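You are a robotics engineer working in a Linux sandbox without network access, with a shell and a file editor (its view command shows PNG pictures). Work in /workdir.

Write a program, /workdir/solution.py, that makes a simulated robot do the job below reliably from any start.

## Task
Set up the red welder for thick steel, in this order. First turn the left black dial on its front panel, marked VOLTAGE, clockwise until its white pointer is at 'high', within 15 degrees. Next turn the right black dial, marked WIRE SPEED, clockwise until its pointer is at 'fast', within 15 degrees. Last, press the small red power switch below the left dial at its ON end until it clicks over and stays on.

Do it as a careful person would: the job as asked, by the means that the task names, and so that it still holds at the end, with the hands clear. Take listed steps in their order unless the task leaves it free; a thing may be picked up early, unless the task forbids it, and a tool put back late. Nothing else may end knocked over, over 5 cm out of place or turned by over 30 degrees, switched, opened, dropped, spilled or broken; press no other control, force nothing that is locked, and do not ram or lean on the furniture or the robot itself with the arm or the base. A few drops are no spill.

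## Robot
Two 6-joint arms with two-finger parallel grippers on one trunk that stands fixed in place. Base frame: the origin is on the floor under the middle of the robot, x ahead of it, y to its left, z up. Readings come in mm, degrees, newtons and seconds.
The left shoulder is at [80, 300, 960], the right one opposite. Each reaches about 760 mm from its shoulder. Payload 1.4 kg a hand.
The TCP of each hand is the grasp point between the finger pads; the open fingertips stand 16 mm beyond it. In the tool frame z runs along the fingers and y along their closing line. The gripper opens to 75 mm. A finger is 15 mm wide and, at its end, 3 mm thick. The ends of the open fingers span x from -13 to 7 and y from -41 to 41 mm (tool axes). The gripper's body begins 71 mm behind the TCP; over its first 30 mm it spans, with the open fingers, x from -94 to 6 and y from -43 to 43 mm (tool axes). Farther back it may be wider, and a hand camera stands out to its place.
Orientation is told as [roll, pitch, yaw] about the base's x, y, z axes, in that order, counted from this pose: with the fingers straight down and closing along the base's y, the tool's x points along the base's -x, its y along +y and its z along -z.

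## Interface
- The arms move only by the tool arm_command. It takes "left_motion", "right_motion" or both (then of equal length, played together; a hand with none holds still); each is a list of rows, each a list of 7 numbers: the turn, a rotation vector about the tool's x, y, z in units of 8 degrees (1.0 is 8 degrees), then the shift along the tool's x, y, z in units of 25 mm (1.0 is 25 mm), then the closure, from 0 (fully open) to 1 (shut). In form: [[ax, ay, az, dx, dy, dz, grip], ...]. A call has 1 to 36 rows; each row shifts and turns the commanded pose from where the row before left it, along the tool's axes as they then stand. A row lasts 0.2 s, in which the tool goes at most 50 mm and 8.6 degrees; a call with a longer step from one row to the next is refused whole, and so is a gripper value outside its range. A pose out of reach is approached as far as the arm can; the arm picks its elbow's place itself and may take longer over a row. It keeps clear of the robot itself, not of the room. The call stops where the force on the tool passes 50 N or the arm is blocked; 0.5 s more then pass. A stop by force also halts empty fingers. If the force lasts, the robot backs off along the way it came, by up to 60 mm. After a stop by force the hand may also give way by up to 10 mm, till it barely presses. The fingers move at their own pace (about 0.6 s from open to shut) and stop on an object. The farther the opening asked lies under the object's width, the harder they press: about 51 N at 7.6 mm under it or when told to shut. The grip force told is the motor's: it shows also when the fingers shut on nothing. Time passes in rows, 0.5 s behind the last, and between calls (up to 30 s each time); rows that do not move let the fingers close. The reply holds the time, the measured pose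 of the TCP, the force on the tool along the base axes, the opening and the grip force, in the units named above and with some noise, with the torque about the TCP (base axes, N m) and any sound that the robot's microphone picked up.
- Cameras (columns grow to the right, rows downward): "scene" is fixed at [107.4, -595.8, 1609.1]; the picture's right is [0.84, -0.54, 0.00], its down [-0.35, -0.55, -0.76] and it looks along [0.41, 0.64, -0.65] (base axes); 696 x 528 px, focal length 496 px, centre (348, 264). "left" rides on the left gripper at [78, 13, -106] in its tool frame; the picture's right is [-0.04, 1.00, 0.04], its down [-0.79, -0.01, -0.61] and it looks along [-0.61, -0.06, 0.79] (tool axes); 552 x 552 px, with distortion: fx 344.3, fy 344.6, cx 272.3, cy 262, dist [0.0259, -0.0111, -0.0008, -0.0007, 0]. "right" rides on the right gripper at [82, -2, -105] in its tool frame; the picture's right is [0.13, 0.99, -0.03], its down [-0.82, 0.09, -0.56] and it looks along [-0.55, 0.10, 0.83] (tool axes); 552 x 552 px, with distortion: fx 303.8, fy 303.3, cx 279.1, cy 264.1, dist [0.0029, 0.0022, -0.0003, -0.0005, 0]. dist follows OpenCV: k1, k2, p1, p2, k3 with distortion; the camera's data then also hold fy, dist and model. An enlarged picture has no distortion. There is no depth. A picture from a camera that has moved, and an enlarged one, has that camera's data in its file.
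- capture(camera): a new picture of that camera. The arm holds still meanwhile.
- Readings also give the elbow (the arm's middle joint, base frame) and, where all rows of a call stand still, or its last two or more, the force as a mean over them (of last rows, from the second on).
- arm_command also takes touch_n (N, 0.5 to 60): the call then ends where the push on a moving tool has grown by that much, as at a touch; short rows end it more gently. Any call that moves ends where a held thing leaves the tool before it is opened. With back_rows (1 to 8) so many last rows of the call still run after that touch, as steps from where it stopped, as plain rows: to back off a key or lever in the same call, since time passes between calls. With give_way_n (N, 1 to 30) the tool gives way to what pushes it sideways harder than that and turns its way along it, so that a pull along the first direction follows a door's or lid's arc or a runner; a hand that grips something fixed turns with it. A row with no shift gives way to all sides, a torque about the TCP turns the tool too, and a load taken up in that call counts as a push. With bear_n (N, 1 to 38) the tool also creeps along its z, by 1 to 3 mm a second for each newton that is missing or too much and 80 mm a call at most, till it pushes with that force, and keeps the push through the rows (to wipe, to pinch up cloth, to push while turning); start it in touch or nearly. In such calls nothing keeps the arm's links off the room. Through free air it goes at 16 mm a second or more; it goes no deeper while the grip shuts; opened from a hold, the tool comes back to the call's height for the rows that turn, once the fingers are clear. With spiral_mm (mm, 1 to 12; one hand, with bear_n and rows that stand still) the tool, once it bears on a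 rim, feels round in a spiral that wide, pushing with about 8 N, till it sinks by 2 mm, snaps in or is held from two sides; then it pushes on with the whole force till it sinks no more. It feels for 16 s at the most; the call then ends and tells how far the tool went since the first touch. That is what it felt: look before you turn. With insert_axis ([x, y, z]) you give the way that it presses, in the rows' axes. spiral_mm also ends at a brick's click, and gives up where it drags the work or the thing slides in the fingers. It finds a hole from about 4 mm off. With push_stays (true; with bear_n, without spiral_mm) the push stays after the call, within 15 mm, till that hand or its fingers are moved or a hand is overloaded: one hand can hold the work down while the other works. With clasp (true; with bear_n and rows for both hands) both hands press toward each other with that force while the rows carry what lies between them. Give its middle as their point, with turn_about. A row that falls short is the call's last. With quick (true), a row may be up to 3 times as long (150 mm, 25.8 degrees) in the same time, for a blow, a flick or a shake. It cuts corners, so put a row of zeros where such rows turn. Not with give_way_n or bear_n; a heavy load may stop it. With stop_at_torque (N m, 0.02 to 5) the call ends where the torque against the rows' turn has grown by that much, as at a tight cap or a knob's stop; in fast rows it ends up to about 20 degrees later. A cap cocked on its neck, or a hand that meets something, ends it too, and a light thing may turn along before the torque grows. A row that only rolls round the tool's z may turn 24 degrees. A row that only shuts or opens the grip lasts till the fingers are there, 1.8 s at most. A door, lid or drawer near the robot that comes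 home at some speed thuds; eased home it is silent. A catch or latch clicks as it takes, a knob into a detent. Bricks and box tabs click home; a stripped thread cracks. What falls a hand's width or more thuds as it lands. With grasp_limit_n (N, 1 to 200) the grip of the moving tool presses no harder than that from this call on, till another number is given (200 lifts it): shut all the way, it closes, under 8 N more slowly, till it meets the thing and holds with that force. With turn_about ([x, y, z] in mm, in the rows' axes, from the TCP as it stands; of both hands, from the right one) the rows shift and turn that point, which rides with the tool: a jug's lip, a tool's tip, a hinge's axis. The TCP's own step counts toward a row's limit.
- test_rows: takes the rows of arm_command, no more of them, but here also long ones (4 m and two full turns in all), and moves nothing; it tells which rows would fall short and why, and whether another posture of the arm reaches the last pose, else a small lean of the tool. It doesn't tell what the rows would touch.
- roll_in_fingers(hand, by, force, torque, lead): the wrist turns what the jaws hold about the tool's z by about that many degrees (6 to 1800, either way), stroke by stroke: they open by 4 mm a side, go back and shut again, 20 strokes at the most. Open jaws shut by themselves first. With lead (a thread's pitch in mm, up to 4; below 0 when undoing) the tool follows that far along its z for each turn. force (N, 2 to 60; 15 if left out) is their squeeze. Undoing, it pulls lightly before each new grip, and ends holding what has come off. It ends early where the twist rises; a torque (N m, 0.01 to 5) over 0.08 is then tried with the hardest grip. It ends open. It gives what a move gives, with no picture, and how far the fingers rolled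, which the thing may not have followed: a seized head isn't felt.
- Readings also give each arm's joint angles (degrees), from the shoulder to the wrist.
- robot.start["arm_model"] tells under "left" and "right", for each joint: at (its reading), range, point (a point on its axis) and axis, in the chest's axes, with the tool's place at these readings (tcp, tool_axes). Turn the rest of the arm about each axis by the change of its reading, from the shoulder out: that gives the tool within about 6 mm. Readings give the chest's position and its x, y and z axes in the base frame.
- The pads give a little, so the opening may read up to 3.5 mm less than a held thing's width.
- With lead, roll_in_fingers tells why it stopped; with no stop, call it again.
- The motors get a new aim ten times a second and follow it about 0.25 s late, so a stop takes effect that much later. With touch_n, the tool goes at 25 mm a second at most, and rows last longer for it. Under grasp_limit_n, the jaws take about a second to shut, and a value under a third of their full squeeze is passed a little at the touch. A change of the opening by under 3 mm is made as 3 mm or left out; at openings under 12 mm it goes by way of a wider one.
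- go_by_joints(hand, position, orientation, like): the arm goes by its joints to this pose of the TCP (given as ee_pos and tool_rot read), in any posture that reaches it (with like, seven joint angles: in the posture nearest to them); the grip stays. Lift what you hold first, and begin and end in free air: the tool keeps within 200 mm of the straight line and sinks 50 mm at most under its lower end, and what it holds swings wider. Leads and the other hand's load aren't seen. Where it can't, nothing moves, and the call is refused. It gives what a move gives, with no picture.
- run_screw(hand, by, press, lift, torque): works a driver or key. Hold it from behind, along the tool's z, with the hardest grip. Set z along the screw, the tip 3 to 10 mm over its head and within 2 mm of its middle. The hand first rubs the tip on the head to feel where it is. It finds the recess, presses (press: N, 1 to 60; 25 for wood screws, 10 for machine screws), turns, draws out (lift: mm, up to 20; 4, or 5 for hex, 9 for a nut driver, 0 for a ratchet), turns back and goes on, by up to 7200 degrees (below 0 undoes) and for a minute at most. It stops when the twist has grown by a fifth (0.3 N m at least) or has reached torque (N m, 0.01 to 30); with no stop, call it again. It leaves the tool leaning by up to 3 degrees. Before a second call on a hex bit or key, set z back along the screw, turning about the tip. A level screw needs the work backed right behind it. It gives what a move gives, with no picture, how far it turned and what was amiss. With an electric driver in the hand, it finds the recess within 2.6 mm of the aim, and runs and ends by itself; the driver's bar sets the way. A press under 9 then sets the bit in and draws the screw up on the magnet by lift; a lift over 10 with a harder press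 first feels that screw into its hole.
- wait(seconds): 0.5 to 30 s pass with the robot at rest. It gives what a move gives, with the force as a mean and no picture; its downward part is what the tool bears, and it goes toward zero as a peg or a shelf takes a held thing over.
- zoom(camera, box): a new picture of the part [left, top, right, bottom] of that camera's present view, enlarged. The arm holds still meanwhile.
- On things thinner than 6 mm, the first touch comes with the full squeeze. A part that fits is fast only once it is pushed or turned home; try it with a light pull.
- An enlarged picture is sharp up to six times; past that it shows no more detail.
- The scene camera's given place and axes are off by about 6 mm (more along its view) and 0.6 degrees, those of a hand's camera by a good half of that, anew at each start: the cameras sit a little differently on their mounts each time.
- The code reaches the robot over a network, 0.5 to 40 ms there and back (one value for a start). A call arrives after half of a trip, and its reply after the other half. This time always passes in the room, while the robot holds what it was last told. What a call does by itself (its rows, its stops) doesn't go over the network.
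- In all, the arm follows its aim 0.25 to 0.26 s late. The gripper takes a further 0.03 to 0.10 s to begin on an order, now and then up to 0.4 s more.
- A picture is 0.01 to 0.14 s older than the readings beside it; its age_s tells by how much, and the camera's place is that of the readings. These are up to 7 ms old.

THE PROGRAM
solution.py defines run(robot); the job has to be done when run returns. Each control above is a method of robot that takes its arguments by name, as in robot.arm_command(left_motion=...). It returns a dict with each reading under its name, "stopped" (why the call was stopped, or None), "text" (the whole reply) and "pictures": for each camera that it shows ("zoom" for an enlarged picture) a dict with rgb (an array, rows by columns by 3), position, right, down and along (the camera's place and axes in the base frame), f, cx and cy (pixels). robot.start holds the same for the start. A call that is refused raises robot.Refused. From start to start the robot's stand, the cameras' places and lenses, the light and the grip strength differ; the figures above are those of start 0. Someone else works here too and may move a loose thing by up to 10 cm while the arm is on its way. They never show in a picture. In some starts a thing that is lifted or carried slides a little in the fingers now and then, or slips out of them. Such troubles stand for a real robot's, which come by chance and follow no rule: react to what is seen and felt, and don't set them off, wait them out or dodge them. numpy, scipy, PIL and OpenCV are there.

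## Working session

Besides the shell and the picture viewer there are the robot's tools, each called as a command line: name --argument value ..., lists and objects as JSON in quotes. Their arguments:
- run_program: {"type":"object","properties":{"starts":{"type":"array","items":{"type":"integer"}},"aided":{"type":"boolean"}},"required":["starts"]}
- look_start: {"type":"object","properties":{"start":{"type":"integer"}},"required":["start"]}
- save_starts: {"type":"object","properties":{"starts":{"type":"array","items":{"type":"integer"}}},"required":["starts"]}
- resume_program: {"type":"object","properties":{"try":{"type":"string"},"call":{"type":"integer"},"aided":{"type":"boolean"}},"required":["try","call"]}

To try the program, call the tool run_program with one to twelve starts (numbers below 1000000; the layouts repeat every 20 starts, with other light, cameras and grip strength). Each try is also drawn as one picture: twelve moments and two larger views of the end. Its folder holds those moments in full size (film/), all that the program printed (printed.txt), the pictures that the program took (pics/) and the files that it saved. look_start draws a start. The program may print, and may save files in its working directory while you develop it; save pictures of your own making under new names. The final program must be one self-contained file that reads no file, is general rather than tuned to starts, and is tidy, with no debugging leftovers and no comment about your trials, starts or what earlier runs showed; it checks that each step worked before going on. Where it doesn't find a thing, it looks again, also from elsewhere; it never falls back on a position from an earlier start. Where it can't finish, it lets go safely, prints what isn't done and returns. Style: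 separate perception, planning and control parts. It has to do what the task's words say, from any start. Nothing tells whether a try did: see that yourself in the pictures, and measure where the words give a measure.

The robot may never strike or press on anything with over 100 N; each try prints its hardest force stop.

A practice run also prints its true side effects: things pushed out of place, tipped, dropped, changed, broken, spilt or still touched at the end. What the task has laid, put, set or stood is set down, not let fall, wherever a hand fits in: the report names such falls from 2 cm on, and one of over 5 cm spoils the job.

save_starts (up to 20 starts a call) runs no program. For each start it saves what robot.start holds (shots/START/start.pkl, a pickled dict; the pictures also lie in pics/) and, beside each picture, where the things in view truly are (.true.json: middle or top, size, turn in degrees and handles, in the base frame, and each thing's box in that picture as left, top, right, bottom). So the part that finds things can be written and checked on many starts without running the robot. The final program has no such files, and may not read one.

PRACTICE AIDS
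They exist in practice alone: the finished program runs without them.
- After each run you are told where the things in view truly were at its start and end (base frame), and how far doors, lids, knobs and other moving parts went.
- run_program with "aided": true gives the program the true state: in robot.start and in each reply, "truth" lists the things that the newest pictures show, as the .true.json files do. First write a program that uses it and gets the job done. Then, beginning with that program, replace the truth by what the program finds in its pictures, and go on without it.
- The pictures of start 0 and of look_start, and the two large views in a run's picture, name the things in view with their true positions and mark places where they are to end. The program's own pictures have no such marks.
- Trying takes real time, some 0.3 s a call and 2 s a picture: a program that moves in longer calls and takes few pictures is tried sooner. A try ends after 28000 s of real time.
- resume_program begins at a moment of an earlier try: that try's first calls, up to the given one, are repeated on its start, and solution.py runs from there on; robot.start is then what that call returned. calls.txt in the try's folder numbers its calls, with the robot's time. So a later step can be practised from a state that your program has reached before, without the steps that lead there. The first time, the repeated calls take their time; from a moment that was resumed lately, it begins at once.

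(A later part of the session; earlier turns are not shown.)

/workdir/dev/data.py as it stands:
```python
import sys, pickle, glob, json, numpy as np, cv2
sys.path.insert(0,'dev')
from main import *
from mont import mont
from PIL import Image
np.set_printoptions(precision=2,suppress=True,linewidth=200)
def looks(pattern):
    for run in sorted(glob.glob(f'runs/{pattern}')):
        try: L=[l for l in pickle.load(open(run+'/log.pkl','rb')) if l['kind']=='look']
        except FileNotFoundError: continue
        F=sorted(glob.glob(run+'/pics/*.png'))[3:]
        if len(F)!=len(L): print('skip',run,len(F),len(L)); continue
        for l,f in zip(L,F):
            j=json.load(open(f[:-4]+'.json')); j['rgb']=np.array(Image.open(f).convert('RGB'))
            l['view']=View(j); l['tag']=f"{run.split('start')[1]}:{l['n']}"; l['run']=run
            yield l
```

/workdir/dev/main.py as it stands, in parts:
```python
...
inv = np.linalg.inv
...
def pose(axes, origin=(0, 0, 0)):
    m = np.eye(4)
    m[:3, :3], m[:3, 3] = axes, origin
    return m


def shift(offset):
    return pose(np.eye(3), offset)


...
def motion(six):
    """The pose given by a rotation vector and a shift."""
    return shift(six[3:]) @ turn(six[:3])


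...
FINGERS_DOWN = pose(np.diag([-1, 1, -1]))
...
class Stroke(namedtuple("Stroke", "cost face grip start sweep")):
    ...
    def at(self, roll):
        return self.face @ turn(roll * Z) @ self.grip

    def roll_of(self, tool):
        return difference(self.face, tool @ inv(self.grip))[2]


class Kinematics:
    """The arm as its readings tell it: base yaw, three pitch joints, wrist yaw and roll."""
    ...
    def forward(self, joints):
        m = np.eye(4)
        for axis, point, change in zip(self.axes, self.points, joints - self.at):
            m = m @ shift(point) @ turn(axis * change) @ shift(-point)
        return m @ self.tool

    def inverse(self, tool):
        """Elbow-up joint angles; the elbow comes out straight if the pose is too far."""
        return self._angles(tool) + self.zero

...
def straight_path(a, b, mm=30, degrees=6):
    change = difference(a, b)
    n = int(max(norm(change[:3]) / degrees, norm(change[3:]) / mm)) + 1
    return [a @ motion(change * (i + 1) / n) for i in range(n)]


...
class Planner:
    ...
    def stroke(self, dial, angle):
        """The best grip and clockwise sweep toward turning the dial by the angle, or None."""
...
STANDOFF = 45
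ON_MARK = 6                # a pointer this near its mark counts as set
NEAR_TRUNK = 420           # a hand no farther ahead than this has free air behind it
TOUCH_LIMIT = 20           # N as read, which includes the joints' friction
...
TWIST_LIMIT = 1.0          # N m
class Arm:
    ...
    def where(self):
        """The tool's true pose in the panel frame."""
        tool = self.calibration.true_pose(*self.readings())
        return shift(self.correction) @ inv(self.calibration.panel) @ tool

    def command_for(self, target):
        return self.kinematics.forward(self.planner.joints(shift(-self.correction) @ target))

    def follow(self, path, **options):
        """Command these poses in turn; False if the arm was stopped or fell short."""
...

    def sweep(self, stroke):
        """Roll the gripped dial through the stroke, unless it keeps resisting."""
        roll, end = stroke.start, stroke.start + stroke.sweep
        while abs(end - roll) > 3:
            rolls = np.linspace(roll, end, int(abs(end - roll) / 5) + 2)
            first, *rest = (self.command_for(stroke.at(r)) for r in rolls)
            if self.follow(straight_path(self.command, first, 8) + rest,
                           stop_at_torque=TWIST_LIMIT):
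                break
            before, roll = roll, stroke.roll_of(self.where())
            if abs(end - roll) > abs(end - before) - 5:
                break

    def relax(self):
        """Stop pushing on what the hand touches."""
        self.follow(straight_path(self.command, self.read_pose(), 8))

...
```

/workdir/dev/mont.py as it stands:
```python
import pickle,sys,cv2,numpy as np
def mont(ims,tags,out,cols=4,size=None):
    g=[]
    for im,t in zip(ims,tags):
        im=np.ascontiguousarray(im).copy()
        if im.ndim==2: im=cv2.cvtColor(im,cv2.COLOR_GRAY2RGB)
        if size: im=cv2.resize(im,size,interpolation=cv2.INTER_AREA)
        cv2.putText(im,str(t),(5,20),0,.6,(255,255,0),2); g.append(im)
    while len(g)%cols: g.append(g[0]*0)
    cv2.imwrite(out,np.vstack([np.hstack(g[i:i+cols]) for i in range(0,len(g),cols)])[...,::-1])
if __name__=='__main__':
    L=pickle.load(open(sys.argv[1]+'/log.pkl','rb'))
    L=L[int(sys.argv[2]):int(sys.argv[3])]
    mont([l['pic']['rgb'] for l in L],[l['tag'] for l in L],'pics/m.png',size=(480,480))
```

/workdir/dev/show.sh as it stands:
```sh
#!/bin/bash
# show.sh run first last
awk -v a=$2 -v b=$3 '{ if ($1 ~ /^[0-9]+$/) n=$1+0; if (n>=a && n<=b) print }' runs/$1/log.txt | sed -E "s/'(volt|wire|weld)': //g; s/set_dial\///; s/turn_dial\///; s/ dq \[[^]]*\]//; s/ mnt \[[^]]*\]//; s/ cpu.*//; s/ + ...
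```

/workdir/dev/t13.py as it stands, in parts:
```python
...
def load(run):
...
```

```bash
cd /workdir && python3 dev/summ.py 008 | cut -c1-230; dev/show.sh 008_start15 1 9; dev/show.sh 008_start25 20 100 | grep -E "PLAN l|LOOK|set_grip|nudge|sweep" | cut -c1-140
```

```text
008_start3 grips l35 r36 | approaches 3 | looks 23 failed 1 | Fmax 12@81 nudge | ptr err -0.4..2.6 | pushes 5 [-61.   87.4 -12. ] ['-4.2', '-9.4', '-11.4'] True
008_start6 grips l39 l40 | approaches 3 | looks 17 failed 1 | Fmax 15@46 relax | ptr err -0.5..1.9 | pushes 7 [-59.   86.3  -9.4] ['-8.7', '-8.3', '-7.7'] True
008_start12 grips l38 l40 | approaches 3 | looks 16 failed 0 | Fmax 19@67 nudge | ptr err -0.5..2.0 | pushes 10 [-59.3  83.8  -7. ] ['-15.1', '-18.1', '-11.4'] True
008_start15 grips l39 l39 l40 | approaches 4 | looks 19 failed 4 | Fmax 14@56 slide | ptr err -0.7..1.7 | pushes 7 [-59.1  82.6  -9.9] ['-8.1', '-9.1', '-6.3'] True
     31 set_dial/turn_dial/sweep ['stopped in row 4 (left hand): the torque grew by the amount asked; the commanded pose is now the measured one']
008_start19 grips l35 l36 | approaches 3 | looks 16 failed 0 | Fmax 15@41 slide | ptr err -0.9..1.7 | pushes 5 [-59.3  82.4 -11. ] ['-6.2', '-7.1', '-6.3'] True
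008_start22 grips l35 r36 | approaches 3 | looks 23 failed 0 | Fmax 12@28 slide | ptr err -0.9..1.9 | pushes 4 [-60.2  83.8 -13.1] ['-9.6', '-4.5', '-8.9'] True
008_start25 grips l41 l41 l39 l40 l40 r41 | approaches 8 | looks 32 failed 0 | Fmax 22@53 sweep | ptr err -1.2..2.4 | pushes 5 [-59.6  83.7 -12. ] ['-10.4', '1.2', '-12.4'] True
008_start33 grips l34 r35 | approaches 3 | looks 23 failed 0 | Fmax 13@80 nudge | ptr err -1.0..1.9 | pushes 7 [-60.6  84.  -11.3] ['-11.6', '-11.8', '-7.9'] True
1 1.6 find_welder/rise/set_grip l tip None lag [0. 0. 0.] -0.0 F [-0.6, 0.0, -0.6] Mx 0.01 op 0.0 42.3 el 90.8 
2 3.7 find_welder/rise/creep l tip None lag [-2.3 -1.2 1. ] 0.2 F [2.2, 1.9, 2.4] Mx 0.04 op 0.0 42.1 el 96.9 
3 12.2 find_welder/rise/creep l tip None lag [-0.1 0.7 4.5] -0.2 F [-0.7, 1.6, -3.0] Mx -0.04 op 0.0 42.2 el 78.6 
4 14.4 find_welder/rise/travel l tip None lag [ 1.5 -1.9 1.3] -0.3 F [-1.4, -0.5, -7.9] Mx 0.08 op 74.7 0.1 el 72.6 
5 16.1 find_welder/rise/set_grip r tip None lag [0. 0.1 0. ] -0.1 F [-0.6, -1.0, -0.6] Mx 0.01 op 0.0 37.3 el 118.4 
6 18.2 find_welder/rise/creep r tip None lag [-1.6 -0.3 0.5] -0.1 F [6.0, -0.4, 0.5] Mx 0.0 op 0.0 37.8 el 127.1 
7 32.6 find_welder/rise/creep r tip None lag [ 0.4 -0.5 2.8] -0.0 F [0.4, -1.9, -0.5] Mx 0.0 op 0.0 38.3 el 74.2 
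8 33.8 find_welder/rise/travel r tip None lag [ 1.8 -0.3 2.6] 0.2 F [0.3, -1.6, 0.8] Mx 0.01 op 74.7 0.1 el 72.7 
9 35.9 find_welder/spot/travel l tip None lag [ 3. -2. 3.3] 0.6 F [-1.5, 0.1, -2.0] Mx 0.03 op 74.7 0.1 el 66.9 
20 LOOK l 15 s 1.058 corr [0. 0. 0.] ptr [-30.2, 41.6] lamp False {-30.0, 40.0, -12.0}
21 LOOK l 15 s 1.058 corr [0. 0. 0.] ptr [-30.3, 41.4] lamp False {-30.0, 40.0, -12.0}
 PLAN l VOLTAGE 120.4 cost 20.36 start 40 sweep 25 lean -35 depth 9.0
24 LOOK l 11 s 1.058 corr [-0.7 0.3 -1.1] ptr [-31.2, 40.2] lamp None {-30.0, 40.0, -12.0}
28 67.6 set_grip l tip [-56.1 -3. -17.7] lag [ 4.1 -1.8 -10.4] -0.3 F [-4.4, 1.8, 0.5] Mx 0.03 op 40.6 52.8 el 20.2 
29 69.7 sweep l tip [-55. -4.2 -18.1] lag [-0.6 -2.2 -3.1] 0.9 F [9.6, -2.8, 1.1] Mx -0.11 op 40.6 51.9 el 22.9 
31 72.2 set_grip l tip [-55.3 -2.5 -17.4] lag [-0.7 -0.3 1.9] 0.5 F [5.3, -2.7, 1.8] Mx -0.09 op 74.5 0.1 el 23.5 {'heard': 'click'}
33 LOOK l 15 s 1.058 corr [-3.1 2. 0.7] ptr [-0.1, 39.4] lamp False {0.2, 40.0, -12.0}
 PLAN l VOLTAGE 90.3 cost 19.36 start 40 sweep 25 lean -35 depth 9.0
36 LOOK l 10 s 1.058 corr [-0.5 -0.3 -1.3] ptr [0.2, 40.5] lamp None {0.2, 40.0, -12.0}
40 81.2 set_grip l tip [-55.5 -5.3 -18.7] lag [ 4.5 -1.8 -11.1] 0.0 F [-5.0, 0.9, 0.0] Mx 0.01 op 40.6 52.0 el 19.5 
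41 83.5 sweep l tip [-52.8 -5.4 -18.9] lag [ 0.3 0.2 -4.7] -0.4 F [-8.8, 4.3, -1.3] Mx -0.13 op 40.6 52.4 el 21.4 
43 85.9 set_grip l tip [-53.3 -7.9 -19.5] lag [ 0.6 -0.6 -2.6] -0.3 F [-0.5, 0.9, -0.5] Mx 0.05 op 74.9 0.1 el 20.9 
45 LOOK l 15 s 1.058 corr [-3.1 1.8 0.9] ptr [24.9, 39.7] lamp False {24.5, 40.0, -12.0}
 PLAN l VOLTAGE 65.3 cost 18.36 start 40 sweep 25 lean -35 depth 9.0
48 LOOK l 9 s 1.058 corr [-0.4 -0.4 -1.5] ptr [25.2, 39.9] lamp None {24.5, 40.0, -12.0}
52 95.4 set_grip l tip [-56.7 -2.3 -18.6] lag [ 3.6 -1.3 -9.5] 0.0 F [-6.6, 2.7, -0.1] Mx 0.03 op 38.6 51.6 el 23.9 
53 97.6 sweep l tip [-56.9 -4. -19. ] lag [ 1. -3.9 -3.5] -0.2 F [-19.6, 8.2, -3.4] Mx -0.07 op 38.6 51.8 el 21.7 
55 99.9 set_grip l tip [-57.1 -2.2 -19. ] lag [ 0.2 -0. 1.7] -0.5 F [1.4, -1.5, 1.9] Mx 0.04 op 74.9 0.1 el 22.6 
57 LOOK l 14 s 1.058 corr [-3.2 1.7 0.8] ptr [50.2, 39.9] lamp False {49.2, 40.0, -12.0}
 PLAN l VOLTAGE 40.0 cost 17.36 start 40 sweep 25 lean -35 depth 9.0
60 LOOK l 9 s 1.058 corr [-0.3 0.1 -1.4] ptr [51.2, 40.6] lamp None {49.2, 40.0, -12.0}
65 LOOK l 12 s 1.058 corr [-3.5 1.8 0.9] ptr [50.3, None] lamp None {49.2, 40.0, -12.0}
 PLAN l VOLTAGE 39.8 cost 17.36 start 40 sweep 25 lean -35 depth 9.0
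68 LOOK l 8 s 1.058 corr [ 0.1 -0.2 -1.6] ptr [51.6, 40.4] lamp None {49.2, 40.0, -12.0}
72 116.2 set_grip l tip [-56.1 -3.4 -18.2] lag [ 3.1 -1.2 -9. ] 0.0 F [3.6, -1.2, 1.1] Mx 0.02 op 40.2 51.7 el 22.1 
73 118.4 sweep l tip [-54.3 -4.6 -19.1] lag [ 0.7 -1.2 -4. ] -0.3 F [-4.4, 3.4, -1.8] Mx -0.04 op 40.2 52.3 el 21.1 
75 120.4 set_grip l tip [-54.9 -11.1 -20. ] lag [ 0.9 -0.8 -6.8] -0.7 F [-2.5, 0.9, -0.5] Mx -0.01 op 74.9 0.1 el 17.8 
77 LOOK l 15 s 1.058 corr [-2.9 2.1 0.7] ptr [76.3, 40.1] lamp False {74.8, 40.0, -12.0}
 PLAN l VOLTAGE 13.8 cost 13.42 start 46 sweep 14 lean -35 depth 10.5
80 LOOK l 8 s 1.058 corr [-0.2 -0.1 -1.5] ptr [76.8, 40.2] lamp None {74.8, 40.0, -12.0}
84 129.4 set_grip l tip [-55.4 0.8 -14.5] lag [ 1.6 -1.1 -4.3] -0.4 F [-5.0, 1.9, 0.8] Mx -0.12 op 40.2 52.0 el 16.5 
85 130.7 sweep l tip [-53. -6.5 -17.4] lag [-0.1 -0.2 -5.5] 0.6 F [11.8, -3.5, 4.4] Mx -0.18 op 40.2 51.5 el 19.8 {'heard': 'click'}
87 132.8 set_grip l tip [-52.8 -1.9 -15.8] lag [-1.7 0.2 4.8] 0.3 F [2.7, 0.5, -0.8] Mx -0.04 op 74.9 0.1 el 19.4 
89 LOOK l 15 s 1.058 corr [-3.3 1.8 0.8] ptr [91.6, 40.6] lamp False {90.0, 40.0, -12.0}
91 LOOK l 17 s 1.058 corr [0. 0. 0.] ptr [91.1, 41.0] lamp False {90.0, 40.0, -12.0}
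 PLAN l WIRE SPEED 76.1 None
 PLAN r WIRE SPEED 76.1 cost 3.26 start -41 sweep 76 lean -20 depth 15.7
95 LOOK r 20 s 1.000 corr [0. 0. 0.] ptr [90.6, 40.7] lamp False {90.0, 40.0, -12.0}
97 LOOK r 21 s 1.046 corr [0. 0. 0.] ptr [90.7, 41.5] lamp False {90.0, 40.0, -12.0}
99 LOOK r 21 s 1.043 corr [0. 0. 0.] ptr [91.1, 41.5] lamp False {90.0, 40.0, -12.0}
```

```bash
cd /workdir && dev/show.sh 008_start15 29 38 | cut -c1-140; python3 - <<'E'
import pickle,numpy as np
for run,ns in (('008_start15',(29,30,31,32)),('007_start9',(22,23,24)),('007_start13',(52,53,54))):
  for l in pickle.load(open(f'/workdir/runs/{run}/log.pkl','rb')):
    if l['kind']=='move' and l['n'] in ns: print(run,l['n'],l['reply'][l['hand']+'_joint angles'],np.round(l['rows'][:3],2).tolist() if 'sweep' in l['who'] or 'roll' in l['who'] else '')
E
```

```text
29 64.8 approach/<genexpr>/slide l tip [-52. 0.9 -9.1] lag [ 3. 0.2 -3.6] -0.2 F [-7.6, 2.0, -2.5] Mx 0.03 op 74.7 0.0 el 70.2 
30 66.1 set_grip l tip [-51.6 0.8 -9.1] lag [ 3. 0.6 -3.8] -0.2 F [-9.0, 1.8, 0.7] Mx 0.08 op 39.0 55.1 el 70.1 
31 67.3 sweep l tip [-50.7 0.4 -9.8] lag [-1.6 7.5 -2.8] 116.0 F [-1.0, -0.2, -0.5] Mx 0.01 op 39.0 55.4 el 70.0 {'stopped': 'stopped in row
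32 68.0 relax l tip [-50.6 0.4 -9.9] lag [0.1 0.1 0. ] -0.0 F [-1.9, 1.1, 0.1] Mx -0.04 op 39.0 55.6 el 70.0 
33 69.3 set_grip l tip [-50.6 0.4 -9.9] lag [0.1 0.1 0. ] -0.0 F [1.2, -0.5, 0.5] Mx 0.06 op 75.0 0.1 el 70.0 
34 71.2 withdraw l tip [-49.8 7. -51.7] lag [-4.3 0.3 6.7] -0.4 F [5.1, -2.0, 1.3] Mx 0.06 op 75.0 0.0 el 84.7 
35 LOOK l None s 1.059 corr [0. 0. 0.] ptr None lamp None {-25.9, 40.0, -12.0}
36 77.1 observe/go/travel l tip [-26.3 -1.1 -98.6] lag [ 0.1 -3. -5.3] 1.2 F [5.3, -2.6, 4.9] Mx -0.02 op 75.0 0.2 el 54.5 
37 LOOK l 13 s 1.059 corr [-1.8 0.3 0.5] ptr [-26.4, 41.0] lamp None {-25.9, 40.0, -12.0}
 PLAN l VOLTAGE 116.5 cost 1.28 start -81 sweep 117 lean -5 depth 15.8
 PLAN r VOLTAGE 116.5 None
38 81.9 approach/go/travel l tip [-48.8 6.9 -64.1] lag [-2.5 3.7 6.6] -0.3 F [9.5, -3.0, 1.6] Mx 0.06 op 75.0 0.1 el 87.9 
008_start15 29 [18.8, 31.1, 0.0, 70.2, -11.3, 121.1, 85.5] 
008_start15 30 [18.9, 31.1, 0.0, 70.1, -11.1, 121.2, 85.5] 
008_start15 31 [19.0, 31.1, 0.0, 70.0, -11.6, 121.0, 81.0] [[0.07, -0.02, 0.03, -0.06, -0.16, -0.14, 1.0], [0.05, 0.0, 0.6, -0.0, 0.01, -0.0, 1.0], [0.05, 0.0, 0.6, -0.0, 0.01, -0.0, 1.0]]
008_start15 32 [19.0, 31.1, 0.0, 70.0, -11.6, 121.0, 81.0] 
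007_start9 22 [37.2, 47.5, 0.0, 68.1, -26.2, 127.0, 96.3] 
007_start9 23 [37.2, 47.5, 0.0, 68.1, -26.2, 126.7, 96.3] 
007_start9 24 [37.2, 47.5, 0.0, 68.0, -26.4, 126.7, 93.9] [[0.12, -0.01, -0.03, -0.01, -0.29, -0.1, 1.0], [0.05, 0.0, 0.6, 0.01, 0.01, 0.0, 1.0], [0.05, 0.0, 0.6, 0.01, 0.01, 0.0, 1.0]]
007_start13 52 [23.8, 26.4, 0.0, 109.4, -51.8, 114.5, -23.8] 
007_start13 53 [23.7, 26.4, 0.0, 109.0, -51.0, 114.5, -23.5] 
007_start13 54 [23.4, 26.0, 0.0, 109.5, -51.4, 114.9, -14.6] [[0.06, -0.07, 0.02, -0.17, -0.05, -0.06, 1.0], [0.05, -0.0, 0.59, -0.0, 0.01, 0.0, 1.0], [0.05, -0.0, 0.59, -0.0, 0.01, 0.0, 1.0]]
```

```bash
cd /workdir && cat > dev/ed.py <<'E'
s=open('/workdir/dev/main.py').read()
def rep(a,b):
    global s
    assert s.count(a)==1,(s.count(a),a)
    s=s.replace(a,b)
def between(a,b,new):
    global s
    assert s.count(a)==1,(s.count(a),a)
    i=s.index(a); j=s.index(b,i)
    s=s[:i]+new+s[j:]
def save(): open('/workdir/dev/main.py','w').write(s)
E
cat > dev/edit3.py <<'E'
from ed import *
between('    def sweep(self, stroke):','    def relax(self):','''    def sweep(self, stroke):
        """Roll the gripped dial through the stroke, unless it keeps resisting."""
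        roll, end = stroke.start, stroke.start + stroke.sweep
        for _ in range(3):
            rolls = np.linspace(roll, end, int(abs(end - roll) / 5) + 2)
            first, *rest = (self.command_for(stroke.at(r)) for r in rolls)
            self.follow(straight_path(self.command, first, 8))
            if self.follow(rest, stop_at_torque=TWIST_LIMIT):
                break
            roll = stroke.roll_of(self.where())

''')
rep('ON_MARK = 6 ','ON_MARK = 5 ')
rep('''            self.follow(straight_path(self.command, first, 8))
            if self.follow(rest, stop_at_torque=TWIST_LIMIT):
''','''            if (self.follow(straight_path(self.command, first, 8))
                    and self.follow(rest, stop_at_torque=TWIST_LIMIT)):
''')
save()
E
python3 dev/edit3.py
# test build: rise with open fingers and no draw-back, so that the touch guard and sidestep get exercised
sed -e 's/^NEAR_TRUNK = 420/NEAR_TRUNK = 0/' -e '/# the hand is slimmer that way/d' dev/main.py | cat - dev/wrap.py > solution.py; python3 -c "import solution"
```

```text
(no output)
```

run_program --starts '[15,35]' --aided true

```text
start 15: the program ran to its end; ended at 117 s after 69 calls; force stops 0; side effects: none; picture: runs/009_start15/film.png
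truly, at the start (base frame, mm): voltage dial middle [699.0, 142.0, 1194.0], turned to -30.0 degrees (shut -90.0, open 90.0); wire speed dial middle [712.0, 26.0, 1194.0], turned to 40.0 degrees (shut -120.0, open 120.0); welder power switch middle [705.0, 149.0, 1092.0], turned to -12.0 degrees (shut -12.0, open 12.0); vice screw bar middle [369.0, -189.0, 981.0], turned to -0.0 degrees (shut 0.0, open 200.0); vice jaw middle [448.0, -181.0, 1007.0], slid to -0.0 (shut 0.0, open 85.0); magnetic earth clamp middle [568.0, 375.0, 968.0], turned -84.0 degrees; earth lead middle [402.0, 236.0, 725.0]
truly, at the end (base frame, mm): voltage dial middle [699.0, 142.0, 1194.0], turned to 89.9 degrees (shut -90.0, open 90.0); wire speed dial middle [712.0, 26.0, 1194.0], turned to 112.7 degrees (shut -120.0, open 120.0); welder power switch middle [705.0, 149.0, 1093.0], turned to 12.0 degrees (shut -12.0, open 12.0); vice screw bar middle [369.0, -189.0, 981.0], turned to 0.0 degrees (shut 0.0, open 200.0); vice jaw middle [448.0, -181.0, 1007.0], slid to 0.0 (shut 0.0, open 85.0)
truly, parts that move: voltage dial turns from -90 (shut) to 90 (open) degrees: -30 at the start, -30.3 to 90 on the way, 89.9 at the end; wire speed dial turns from -120 (shut) to 120 (open) degrees: 40 at the start, 40 to 113.4 on the way, 112.7 at the end; welder power switch turns from -12 (shut) to 12 (open) degrees: -12 at the start, -12 to 12 on the way, 12 at the end; vice screw bar turns from 0 (shut) to 200 (open) degrees: -0 at the start, -0 to -0 on the way, 0 at the end; vice jaw slides from 0 (shut) to 85 (open) mm: -0 at the start, -0 to -0 on the way, 0 at the end; wire spool door turns from 0 (shut) to 90 (open) degrees: 0 at the start, 0 to 0 on the way, 0 at the end; gas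 valve turns from 0 (shut) to 180 (open) degrees: 0 at the start, 0 to 0 on the way, 0 at the end
Done: VOLTAGE to 'high'
Done: WIRE SPEED to 'fast'
Done: power switch on

start 35: the program ran to its end; ended at 120 s after 72 calls; force stops 0; side effects: none; picture: runs/009_start35/film.png
truly, at the start (base frame, mm): voltage dial middle [699.0, 142.0, 1194.0], turned to -30.0 degrees (shut -90.0, open 90.0); wire speed dial middle [712.0, 26.0, 1194.0], turned to 40.0 degrees (shut -120.0, open 120.0); welder power switch middle [705.0, 149.0, 1092.0], turned to -12.0 degrees (shut -12.0, open 12.0); vice screw bar middle [369.0, -189.0, 981.0], turned to -0.0 degrees (shut 0.0, open 200.0); vice jaw middle [448.0, -181.0, 1007.0], slid to -0.0 (shut 0.0, open 85.0); magnetic earth clamp middle [568.0, 375.0, 968.0], turned -84.0 degrees; earth lead middle [402.0, 236.0, 725.0]
truly, at the end (base frame, mm): voltage dial middle [699.0, 142.0, 1194.0], turned to 89.9 degrees (shut -90.0, open 90.0); wire speed dial middle [712.0, 26.0, 1194.0], turned to 112.0 degrees (shut -120.0, open 120.0); welder power switch middle [705.0, 149.0, 1093.0], turned to 12.0 degrees (shut -12.0, open 12.0); vice screw bar middle [369.0, -189.0, 981.0], turned to 0.0 degrees (shut 0.0, open 200.0); vice jaw middle [448.0, -181.0, 1007.0], slid to 0.0 (shut 0.0, open 85.0); magnetic earth clamp middle [568.0, 375.0, 968.0], turned -84.0 degrees
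truly, parts that move: voltage dial turns from -90 (shut) to 90 (open) degrees: -30 at the start, -30.6 to 90 on the way, 89.9 at the end; wire speed dial turns from -120 (shut) to 120 (open) degrees: 40 at the start, 40 to 112.8 on the way, 112 at the end; welder power switch turns from -12 (shut) to 12 (open) degrees: -12 at the start, -12 to 12 on the way, 12 at the end; vice screw bar turns from 0 (shut) to 200 (open) degrees: -0 at the start, -0 to -0 on the way, 0 at the end; vice jaw slides from 0 (shut) to 85 (open) mm: -0 at the start, -0 to -0 on the way, 0 at the end; wire spool door turns from 0 (shut) to 90 (open) degrees: 0 at the start, 0 to 0 on the way, 0 at the end; gas valve turns from 0 (shut) to 180 (open) degrees: 0 at the start, 0 to 0 on the way, 0 at the end
Done: VOLTAGE to 'high'
Done: WIRE SPEED to 'fast'
Done: power switch on
```

```bash
cd /workdir && cat dev/main.py dev/wrap.py > solution.py; python3 dev/summ.py 009 | cut -c1-260; dev/show.sh 009_start15 3 6; dev/show.sh 009_start35 3 6;  dev/show.sh 009_start35 36 52 | cut -c1-150
```

```text
009_start15 grips l39 l40 | approaches 3 | looks 16 failed 1 | Fmax 22@46 relax | ptr err -4.3..1.6 | pushes 6 [-59.8  85.5  -9.8] ['-8.9', '-13.9', '3.6'] True
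     3 find_welder/rise/creep ["stopped in row 2 (right hand): the force on the tool changed by as much as was asked; the commanded pose now lies on the row's line, as far along as the tool got"]
009_start35 grips l40 l40 | approaches 3 | looks 16 failed 1 | Fmax 29@44 sweep | ptr err -3.0..1.6 | pushes 9 [-60.8  83.4 -10.8] ['-12.2', '-13.1', '-8.4'] True
     3 find_welder/rise/creep ["stopped in row 2 (right hand): the force on the tool changed by as much as was asked; the commanded pose now lies on the row's line, as far along as the tool got"]
3 12.3 find_welder/rise/creep r tip None lag [ 1.1 1.7 345.7] -0.1 F [-0.9, 0.4, -0.8] Mx -0.04 op 75.0 0.2 el 118.9 {'stopped': "stopped in row 2 (right hand): the force on t
4 14.3 find_welder/rise/creep r tip None lag [ 0.3 -0.6 -3.9] -0.2 F [-1.0, 0.8, 1.3] Mx -0.03 op 75.0 0.1 el 120.2 
5 29.3 find_welder/rise/creep r tip None lag [ 0.1 2.4 -0.9] -0.2 F [-1.7, 0.2, -5.2] Mx -0.06 op 75.0 0.1 el 72.9 
6 30.2 find_welder/rise/travel r tip None lag [ 2.8 -0.4 1.5] 0.2 F [-2.3, -0.7, -6.5] Mx -0.01 op 75.0 0.0 el 72.1 
3 12.4 find_welder/rise/creep r tip None lag [ 3.5 3. 344.9] -0.1 F [0.8, 0.9, -1.1] Mx -0.05 op 75.1 0.1 el 119.2 {'stopped': "stopped in row 2 (right hand): the force on the
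4 14.5 find_welder/rise/creep r tip None lag [-1. -1.4 -5.7] -0.2 F [0.3, 0.5, 1.9] Mx -0.06 op 75.1 0.0 el 120.3 
5 29.4 find_welder/rise/creep r tip None lag [-0.7 1.4 -0.9] 0.0 F [0.5, -0.4, -4.5] Mx -0.06 op 75.1 0.1 el 71.3 
6 30.7 find_welder/rise/travel r tip None lag [ 0.7 -2. -2.1] 0.2 F [2.2, -1.3, 5.5] Mx 0.01 op 75.1 0.1 el 71.5 
36 LOOK l 16 s 1.053 corr [-1.6 -0.5 1. ] ptr [91.4, 41.6] lamp False {89.9, 40.0, -12.0}
 PLAN l WIRE SPEED 75.5 cost 3.29 start -0 sweep 76 lean -20 depth 15.7
 PLAN r WIRE SPEED 75.5 cost 4.83 start -40 sweep 76 lean -20 depth 12.0
37 78.1 approach/go/travel l tip [ 51.9 -4. -71. ] lag [ 3.7 -3.2 -4.4] 0.0 F [1.0, -0.2, 2.8] Mx 0.06 op 75.1 0.1 el 69.0 
38 78.8 approach/go/travel l tip [ 53.9 2.9 -54. ] lag [ 5.6 -0.9 2.8] -0.7 F [-9.0, 4.9, -2.4] Mx -0.02 op 75.1 0.1 el 63.1 
39 LOOK l None s 1.053 corr [0. 0. 0.] ptr None lamp None {89.9, 40.0, -12.0}
40 81.9 approach/<genexpr>/slide l tip [ 53.9 -2.6 -29.7] lag [ 5.5 -2.4 0.2] -0.3 F [-7.6, 4.7, -2.5] Mx 0.0 op 75.1 0.1 el 51.7 
41 82.8 approach/<genexpr>/slide l tip [ 55.9 -0.3 -18.6] lag [ 5.6 -1.7 -0.2] -0.2 F [-12.6, 8.3, -4.1] Mx -0.14 op 75.1 0.1 el 45.1 
42 83.7 approach/<genexpr>/slide l tip [ 55.2 -1.2 -10.5] lag [ 5.1 -1.7 -1.5] -0.2 F [-12.4, 8.9, -3.2] Mx -0.05 op 75.1 0.2 el 39.7 
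43 85.2 set_grip l tip [ 55.5 -0.9 -10.2] lag [ 4.8 -1.5 -1.2] 0.0 F [-4.6, 2.4, -0.4] Mx -0.09 op 40.5 55.1 el 39.7 
44 85.9 sweep l tip [ 56.4 -1.9 -12.4] lag [ 1.2 1.2 -1.7] -0.0 F [24.3, -14.2, 7.1] Mx -0.08 op 40.8 54.8 el 42.4 
45 89.7 sweep l tip [ 58.7 -1.1 -12.4] lag [ 0.8 3.4 -0.9] 3.2 F [4.0, 0.3, 2.4] Mx -0.31 op 40.5 54.8 el 44.5 
46 90.4 relax l tip [ 59. -1.4 -12.3] lag [-0.2 0.1 -0.1] 1.0 F [15.1, -7.6, 8.3] Mx 0.02 op 40.5 55.2 el 45.9 
47 92.1 set_grip l tip [ 58.5 -1.3 -11.9] lag [-0.6 -0.5 0. ] 1.0 F [2.9, -0.5, 1.2] Mx 0.02 op 74.5 0.0 el 45.9 
48 93.8 withdraw l tip [ 59.6 14.2 -53.5] lag [-2.7 0.8 15.8] -0.7 F [1.0, 0.5, -0.8] Mx -0.02 op 74.5 0.1 el 67.3 
49 LOOK l 10 s 1.053 corr [-3. 1.3 1.7] ptr [None, 112.9] lamp None {89.9, 112.0, -12.0}
50 97.6 observe/go/travel l tip [ 0.3 61.3 -100.3] lag [ 0.5 2.5 13.4] -1.1 F [-2.2, 2.6, -3.7] Mx -0.01 op 74.5 0.1 el 68.0 
51 LOOK l 18 s 1.053 corr [ 1.4 -1.9 0.1] ptr [None, 112.7] lamp False {89.9, 112.0, -12.0}
 PLAN press l ('0.04', array([-0., 10., 0.]))
 PLAN press r None
52 99.6 switch_on/set_grip l tip [ 3.5 57.2 -101.7] lag [ 0.5 1.5 12.2] -0.9 F [3.1, -1.8, -0.2] Mx 0.01 op 0.0 37.3 el 68.0 
```

```bash
cd /workdir && cat > dev/t18.py <<'E'
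from data import *
np.set_printoptions(precision=1)
run='runs/'+sys.argv[1]
i=int(run.split('start')[1]); st=pickle.load(open(f'shots/{i}/start.pkl','rb'))
K={h:Kinematics(st,h) for h in('left','right')}
print(st['left_ee_pos'],st['left_tool_rot'])
for m in [l for l in pickle.load(open(run+'/log.pkl','rb')) if l['kind']=='move' and l['hand']=='left']:
    h=m['hand'];k=K[h];r=m['reply'];q=np.array(r[h+'_joint angles'])[k.JOINTS]
    T=k.forward(q); W=np.r_[np.array(r[h+'_contact_force'])/1000,r[h+'_wrist_torque']]
    J=[]
    for j in range(6):
        T2=k.forward(q+np.eye(6)[j]*.01); J.append(np.r_[T2[:3,3]-T[:3,3],Rotation.from_matrix(T2[:3,:3]@T[:3,:3].T).as_rotvec()]/np.radians(.01))
    if m['n']<=50: print(m['n'],m['who'][-8:],'lagq',k.inverse(m['cmd'])-q,'tau',-np.array(J)@W,'el',q[2])
E
python3 dev/t18.py 009_start35
```

```text
[236.6, 463.1, 1034.3] [0.6, 0.0, 0.3]
1 se/creep lagq [-0.  -0.3 -0.3 -0.6  0.3 -0.3] tau [ 0.  -0.7 -0.6 -0.1  0.1 -0. ] el 78.6
2 e/travel lagq [ 0.3 -0.   0.1 -0.4 -0.1  0.6] tau [ 0.4 -0.3 -0.6 -0.4 -0.2  0.2] el 72.5
7 t/travel lagq [ 0.1  0.2 -0.4 -1.  -0.7  0. ] tau [ 0.1 -1.7 -2.5 -1.6 -0.1 -0.1] el 66.6
9 o/travel lagq [ 0.   1.2 -1.1 -0.2  0.3  0.5] tau [ 0.1  0.9  0.9  0.3 -0.   0.1] el 68.1
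11 o/travel lagq [ 0.2  2.  -3.2  0.8  0.8 -0.3] tau [ 1.6 -0.1 -1.1 -1.1 -0.6 -0. ] el 47.8
13 o/travel lagq [-0.2 -0.2 -0.9 -0.2 -0.3 -0.1] tau [-1.   0.2  2.2  1.4  0.6  0. ] el 84.5
15 o/travel lagq [-0.   1.2 -2.2  1.   0.1  0.9] tau [-0.1 -1.5 -2.3 -1.8  0.   0.3] el 50.4
17 o/travel lagq [ 0.2 -0.3 -1.  -0.3  0.6 -0.1] tau [ 0.5 -0.2  0.1  0.   0.   0.1] el 84.9
19 o/travel lagq [-0.2  1.1 -2.1  0.8 -0.5 -0.2] tau [ 0.4 -0.7 -2.8 -1.8 -0.7  0.1] el 70.6
22 o/travel lagq [-0.2 -0.4 -0.5 -0.5  0.5  0.6] tau [-0.7 -0.9 -0.2 -0.1  0.3  0.1] el 89.7
23 o/travel lagq [-0.   1.4 -1.9  0.5 -0.   0.6] tau [ 0.3  1.  -0.9 -0.5 -0.4  0.1] el 85.6
25 r>/slide lagq [-0.2  1.2 -2.1  1.1 -0.1  0.7] tau [ 0.7  0.1 -1.7 -0.7 -0.5  0.1] el 77.6
26 r>/slide lagq [-0.1  1.2 -2.5  1.8 -0.3  0.7] tau [ 0.6 -0.5 -2.  -0.9 -0.5  0.1] el 73.9
27 r>/slide lagq [ 0.   1.3 -2.5  1.4 -0.   0.6] tau [-0.5  0.6 -1.3 -0.6 -0.3  0.1] el 70.8
28 set_grip lagq [-0.1  1.2 -2.4  1.6 -0.1  0.5] tau [ 0.3  1.7  0.1  0.2 -0.3 -0.1] el 70.7
29 al/sweep lagq [ 0.1  0.1  0.  -0.1  0.2 -0.2] tau [ 0.3  0.6  2.   0.2  0.2 -0.1] el 70.9
30 al/sweep lagq [ 0.2  0.9 -1.8  2.2  1.4 -2.7] tau [ 0.6  0.8  0.1  0.1 -0.2 -0.5] el 60.4
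31 al/relax lagq [ 0.1  0.2 -0.9  1.4  0.3 -0.1] tau [-1.   0.5  1.9  1.   1.2 -0.2] el 61.4
32 set_grip lagq [ 0.1  0.1 -0.8  1.4  0.3 -0.1] tau [-0.1 -0.7 -0.5 -0.2  0.  -0.1] el 61.3
33 withdraw lagq [ 0.2 -0.6 -0.9  0.2  0.6 -0. ] tau [-0.2 -0.4  0.8  0.4  0.5 -0.1] el 78.8
35 o/travel lagq [ 0.1  1.2 -2.3  1.3  0.3  0.8] tau [ 1.  -1.9 -2.9 -2.2 -0.5  0.2] el 47.0
37 o/travel lagq [ 0.1  1.6 -1.6 -0.   0.4 -0.1] tau [0.1 1.4 1.1 0.4 0.3 0. ] el 69.0
38 o/travel lagq [-0.3  1.4 -2.7  0.9 -0.2  0.4] tau [ 0.4  0.8 -0.7  0.  -1.1  0.3] el 63.1
40 r>/slide lagq [-0.2  2.  -3.7  1.5 -0.2  0.3] tau [ 0.9  0.5 -0.6 -0.1 -1.   0.3] el 51.7
41 r>/slide lagq [-0.1  2.2 -4.1  2.  -0.2  0.3] tau [ 1.8  0.9 -0.6  0.  -1.7  0.3] el 45.1
42 r>/slide lagq [-0.2  2.2 -4.2  2.4 -0.4  0.5] tau [ 2.4  1.4 -0.1  0.1 -1.8  0.4] el 39.7
43 set_grip lagq [-0.1  2.3 -4.2  2.2 -0.2  0.2] tau [ 0.4  1.   0.3  0.3 -0.6  0.1] el 39.7
44 al/sweep lagq [-0.   0.4 -1.8  2.9  1.1  0.9] tau [-0.2 -1.8  0.9 -0.2  0.9 -0. ] el 42.4
45 al/sweep lagq [ 0.3  1.2 -2.8  2.9  2.4 -2.9] tau [ 1.  -0.   0.1 -0.4  0.2 -0.5] el 44.5
46 al/relax lagq [ 0.2  0.4 -1.3  1.6  1.  -0.8] tau [-0.7  0.4  1.7  0.4  1.2 -0.1] el 45.9
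47 set_grip lagq [ 0.3  0.4 -1.3  1.6  1.1 -0.9] tau [0.4 0.1 0.4 0.2 0.1 0. ] el 45.9
48 withdraw lagq [ 0.2 -0.6 -1.2 -0.1  0.5  0.1] tau [ 0.6 -0.6 -0.4 -0.2 -0.1 -0. ] el 67.3
50 o/travel lagq [-0.2 -0.3 -1.8  0.9  0.2  0.5] tau [ 0.8 -1.4 -1.8 -1.  -0.2  0.1] el 68.0
```

```bash
cd /workdir && cat > dev/t19.py <<'E'
from data import *
np.set_printoptions(precision=1)
for run in sorted(sum((glob.glob(f'runs/{p}_*') for p in sys.argv[1:]),[])):
  i=int(run.split('start')[1])
  try: st=pickle.load(open(f'shots/{i}/start.pkl','rb'))
  except FileNotFoundError: continue
  for h in ('left','right'):
    k=Kinematics(st,h); D=[]
    for m in [l for l in pickle.load(open(run+'/log.pkl','rb')) if l['kind']=='move' and l['hand']==h]:
        r=m['reply']
        if r['stopped'] or 'reach' in r['text']: break
        if m['who'].split('/')[-1] in('travel','withdraw','rise','creep'):
            T=pose(Rotation.from_euler('xyz',r[h+'_tool_rot'],degrees=True).as_matrix(),r[h+'_ee_pos'])@FINGERS_DOWN
            D.append((m['cmd'],k.inverse(T)))
    if len(D)<9: continue
    p0=shift(st[h+'_ee_pos'])
    def res(x): 
        E=p0@motion(x[:6])@inv(p0)
        return np.r_[np.concatenate([(k.inverse(E@c)-q-np.r_[0,x[6:9],0,0])/[.3,.6,.6,.6,.5,.5] for c,q in D]),x[3:6]/3,x[6:9]/1]
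    s=least_squares(res,np.zeros(9))
    print(run[5:],h[0],len(D),'rot0',st[h+'_tool_rot'],'E',s.x[:3],s.x[3:6],'sag',s.x[6:],'rms %.2f -> %.2f'%(np.std(res(np.zeros(9))),np.std(s.fun)))
E
python3 dev/t19.py 007 008 009; python3 - <<'E'
import pickle,json
s=pickle.load(open('/workdir/shots/35/start.pkl','rb'))
print(s['left_ee_pos'],s['left_tool_rot'],s['left_joint angles'],s['pictures']['left']['position'],s['pictures']['left']['along'])
j=json.load(open('/workdir/runs/009_start35/pics/000_left.json'));print(j['position'],j['along'])
E
```

```text
007_start11 l 22 rot0 [-0.6, -0.3, 0.1] E [ 0.1  0.1 -0. ] [ 1.4  0.4 -3.4] sag [ 0.2  0.5 -0.6] rms 0.93 -> 0.81
007_start11 r 13 rot0 [-0.3, -0.1, 0.1] E [ 0.1 -0.1 -0. ] [ 0.4  0.7 -3.2] sag [-0.4  0.8 -0.7] rms 0.86 -> 0.74
007_start13 l 13 rot0 [-0.4, 0.1, -0.6] E [-0.   0.  -0.2] [ 1.3  0.2 -2.8] sag [ 0.3 -0.  -0.2] rms 1.01 -> 0.79
007_start13 r 9 rot0 [-0.2, -0.7, 0.2] E [ 0.   0.1 -0. ] [1.3 1.3 0. ] sag [ 0.7 -0.7  0.3] rms 0.77 -> 0.68
007_start18 r 15 rot0 [0.3, -0.3, -0.2] E [-0.   0.8 -0.2] [-1.3 -0.6 -6.2] sag [ 0.   0.5 -0.4] rms 1.22 -> 0.73
007_start2 r 15 rot0 [-0.1, -0.7, 0.1] E [0.  0.2 0.1] [ 1.8  0.7 -1.9] sag [ 0.4 -0.4 -0.2] rms 0.84 -> 0.78
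007_start5 l 35 rot0 [-0.5, 0.3, -0.2] E [ 0.5  0.4 -0. ] [ 1.5  1.9 -3.6] sag [ 0.3  0.2 -0.4] rms 1.05 -> 0.73
007_start5 r 9 rot0 [-0.3, -0.2, 0.6] E [0.1 0.  0.2] [ 0.4  0.7 -3. ] sag [-0.2  1.1 -1.2] rms 0.95 -> 0.80
007_start8 l 18 rot0 [0.3, 0.0, -0.2] E [0.1 0.3 0. ] [ 0.3  0.4 -2.5] sag [ 0.   0.7 -0.7] rms 0.99 -> 0.83
007_start8 r 13 rot0 [0.2, -0.5, -0.2] E [-0.1  0.3 -0. ] [-0.5 -0.4 -2.4] sag [-0.1  0.4 -0.5] rms 0.85 -> 0.80
007_start9 l 9 rot0 [0.7, -0.2, 0.0] E [0.1 0.2 0.1] [-1.8  0.3 -1.7] sag [0.1 0.4 0.1] rms 0.81 -> 0.76
007_start9 r 15 rot0 [-0.5, -1.4, -0.4] E [-0.1  0.3  0.1] [-0.3 -1.1 -3. ] sag [ 0.4 -0.2 -0.1] rms 0.99 -> 0.84
008_start12 l 23 rot0 [-0.4, 0.1, -0.1] E [ 0.2  0.3 -0.1] [ 0.1  0.4 -3. ] sag [ 0.3  0.3 -0.4] rms 0.92 -> 0.86
008_start15 l 12 rot0 [0.6, 0.0, 0.3] E [-0.   0.1 -0.1] [-0.2 -0.3 -1. ] sag [-0.1  0.3 -0.5] rms 0.73 -> 0.70
008_start19 l 23 rot0 [0.3, -0.4, -0.1] E [ 0.1 -0.   0. ] [ 0.9  1.2 -0.7] sag [ 0.   0.1 -0.2] rms 0.91 -> 0.88
008_start22 l 16 rot0 [0.4, -0.6, -0.3] E [-0.2 -0.2  0. ] [ 0.6  0.4 -2.3] sag [ 0.1  0.1 -0.3] rms 1.30 -> 1.03
008_start22 r 18 rot0 [0.3, 0.0, 0.5] E [-0.   0.3  0.2] [-0.3 -0.  -0.1] sag [ 0.2 -0.4  0.3] rms 1.04 -> 0.93
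008_start25 l 35 rot0 [-0.5, 0.3, -0.2] E [ 0.1 -0.  -0.1] [ 1.   0.1 -0.2] sag [-0.  -0.2 -0.1] rms 0.99 -> 0.97
008_start25 r 16 rot0 [-0.3, -0.2, 0.6] E [ 0.1  0.1 -0.1] [-1.2  0.9 -3.1] sag [-0.2  0.5 -0.5] rms 0.98 -> 0.87
008_start3 l 21 rot0 [-0.2, 0.0, -0.4] E [ 0.1  0.  -0. ] [ 0.7  0.2 -0.4] sag [ 0.2  0.  -0.3] rms 0.88 -> 0.84
008_start3 r 16 rot0 [0.4, -0.3, 0.0] E [ 0.   0.1 -0. ] [-0.1 -0.1 -2.1] sag [ 0.2  0.2 -0.3] rms 0.83 -> 0.77
008_start33 l 16 rot0 [0.2, 0.1, -0.1] E [ 0.2  0.3 -0. ] [ 0.3  0.8 -1.4] sag [ 0.2  0.2 -0.1] rms 0.87 -> 0.83
008_start33 r 19 rot0 [-0.5, 0.0, -0.2] E [-0.1  0.  -0.1] [ 0.8  0.2 -0.9] sag [ 0.2 -0.1 -0.3] rms 0.90 -> 0.85
008_start6 l 24 rot0 [0.5, 0.1, 0.4] E [ 0.  -0.  -0.1] [ 1.   0.2 -3.4] sag [-0.4  1.1 -1. ] rms 1.05 -> 0.94
009_start15 l 22 rot0 [0.6, 0.0, 0.3] E [ 0.4  0.3 -0.1] [-2.   2.3 -1.9] sag [-0.3  0.7 -0.6] rms 1.39 -> 0.91
009_start35 l 22 rot0 [0.6, 0.0, 0.3] E [ 0.5  0.6 -0.2] [-1.8  3.  -1.3] sag [-0.1  0.6 -0.7] rms 1.40 -> 0.82
[236.6, 463.1, 1034.3] [0.6, 0.0, 0.3] [-36.2, 1.3, 0.0, 90.8, 87.5, 90.4, -35.9] [ 157.5  473.8 1143.3] [ 0.6259 -0.1159 -0.7712]
[157.5, 473.8, 1143.3] [0.6259, -0.1159, -0.7712]
```

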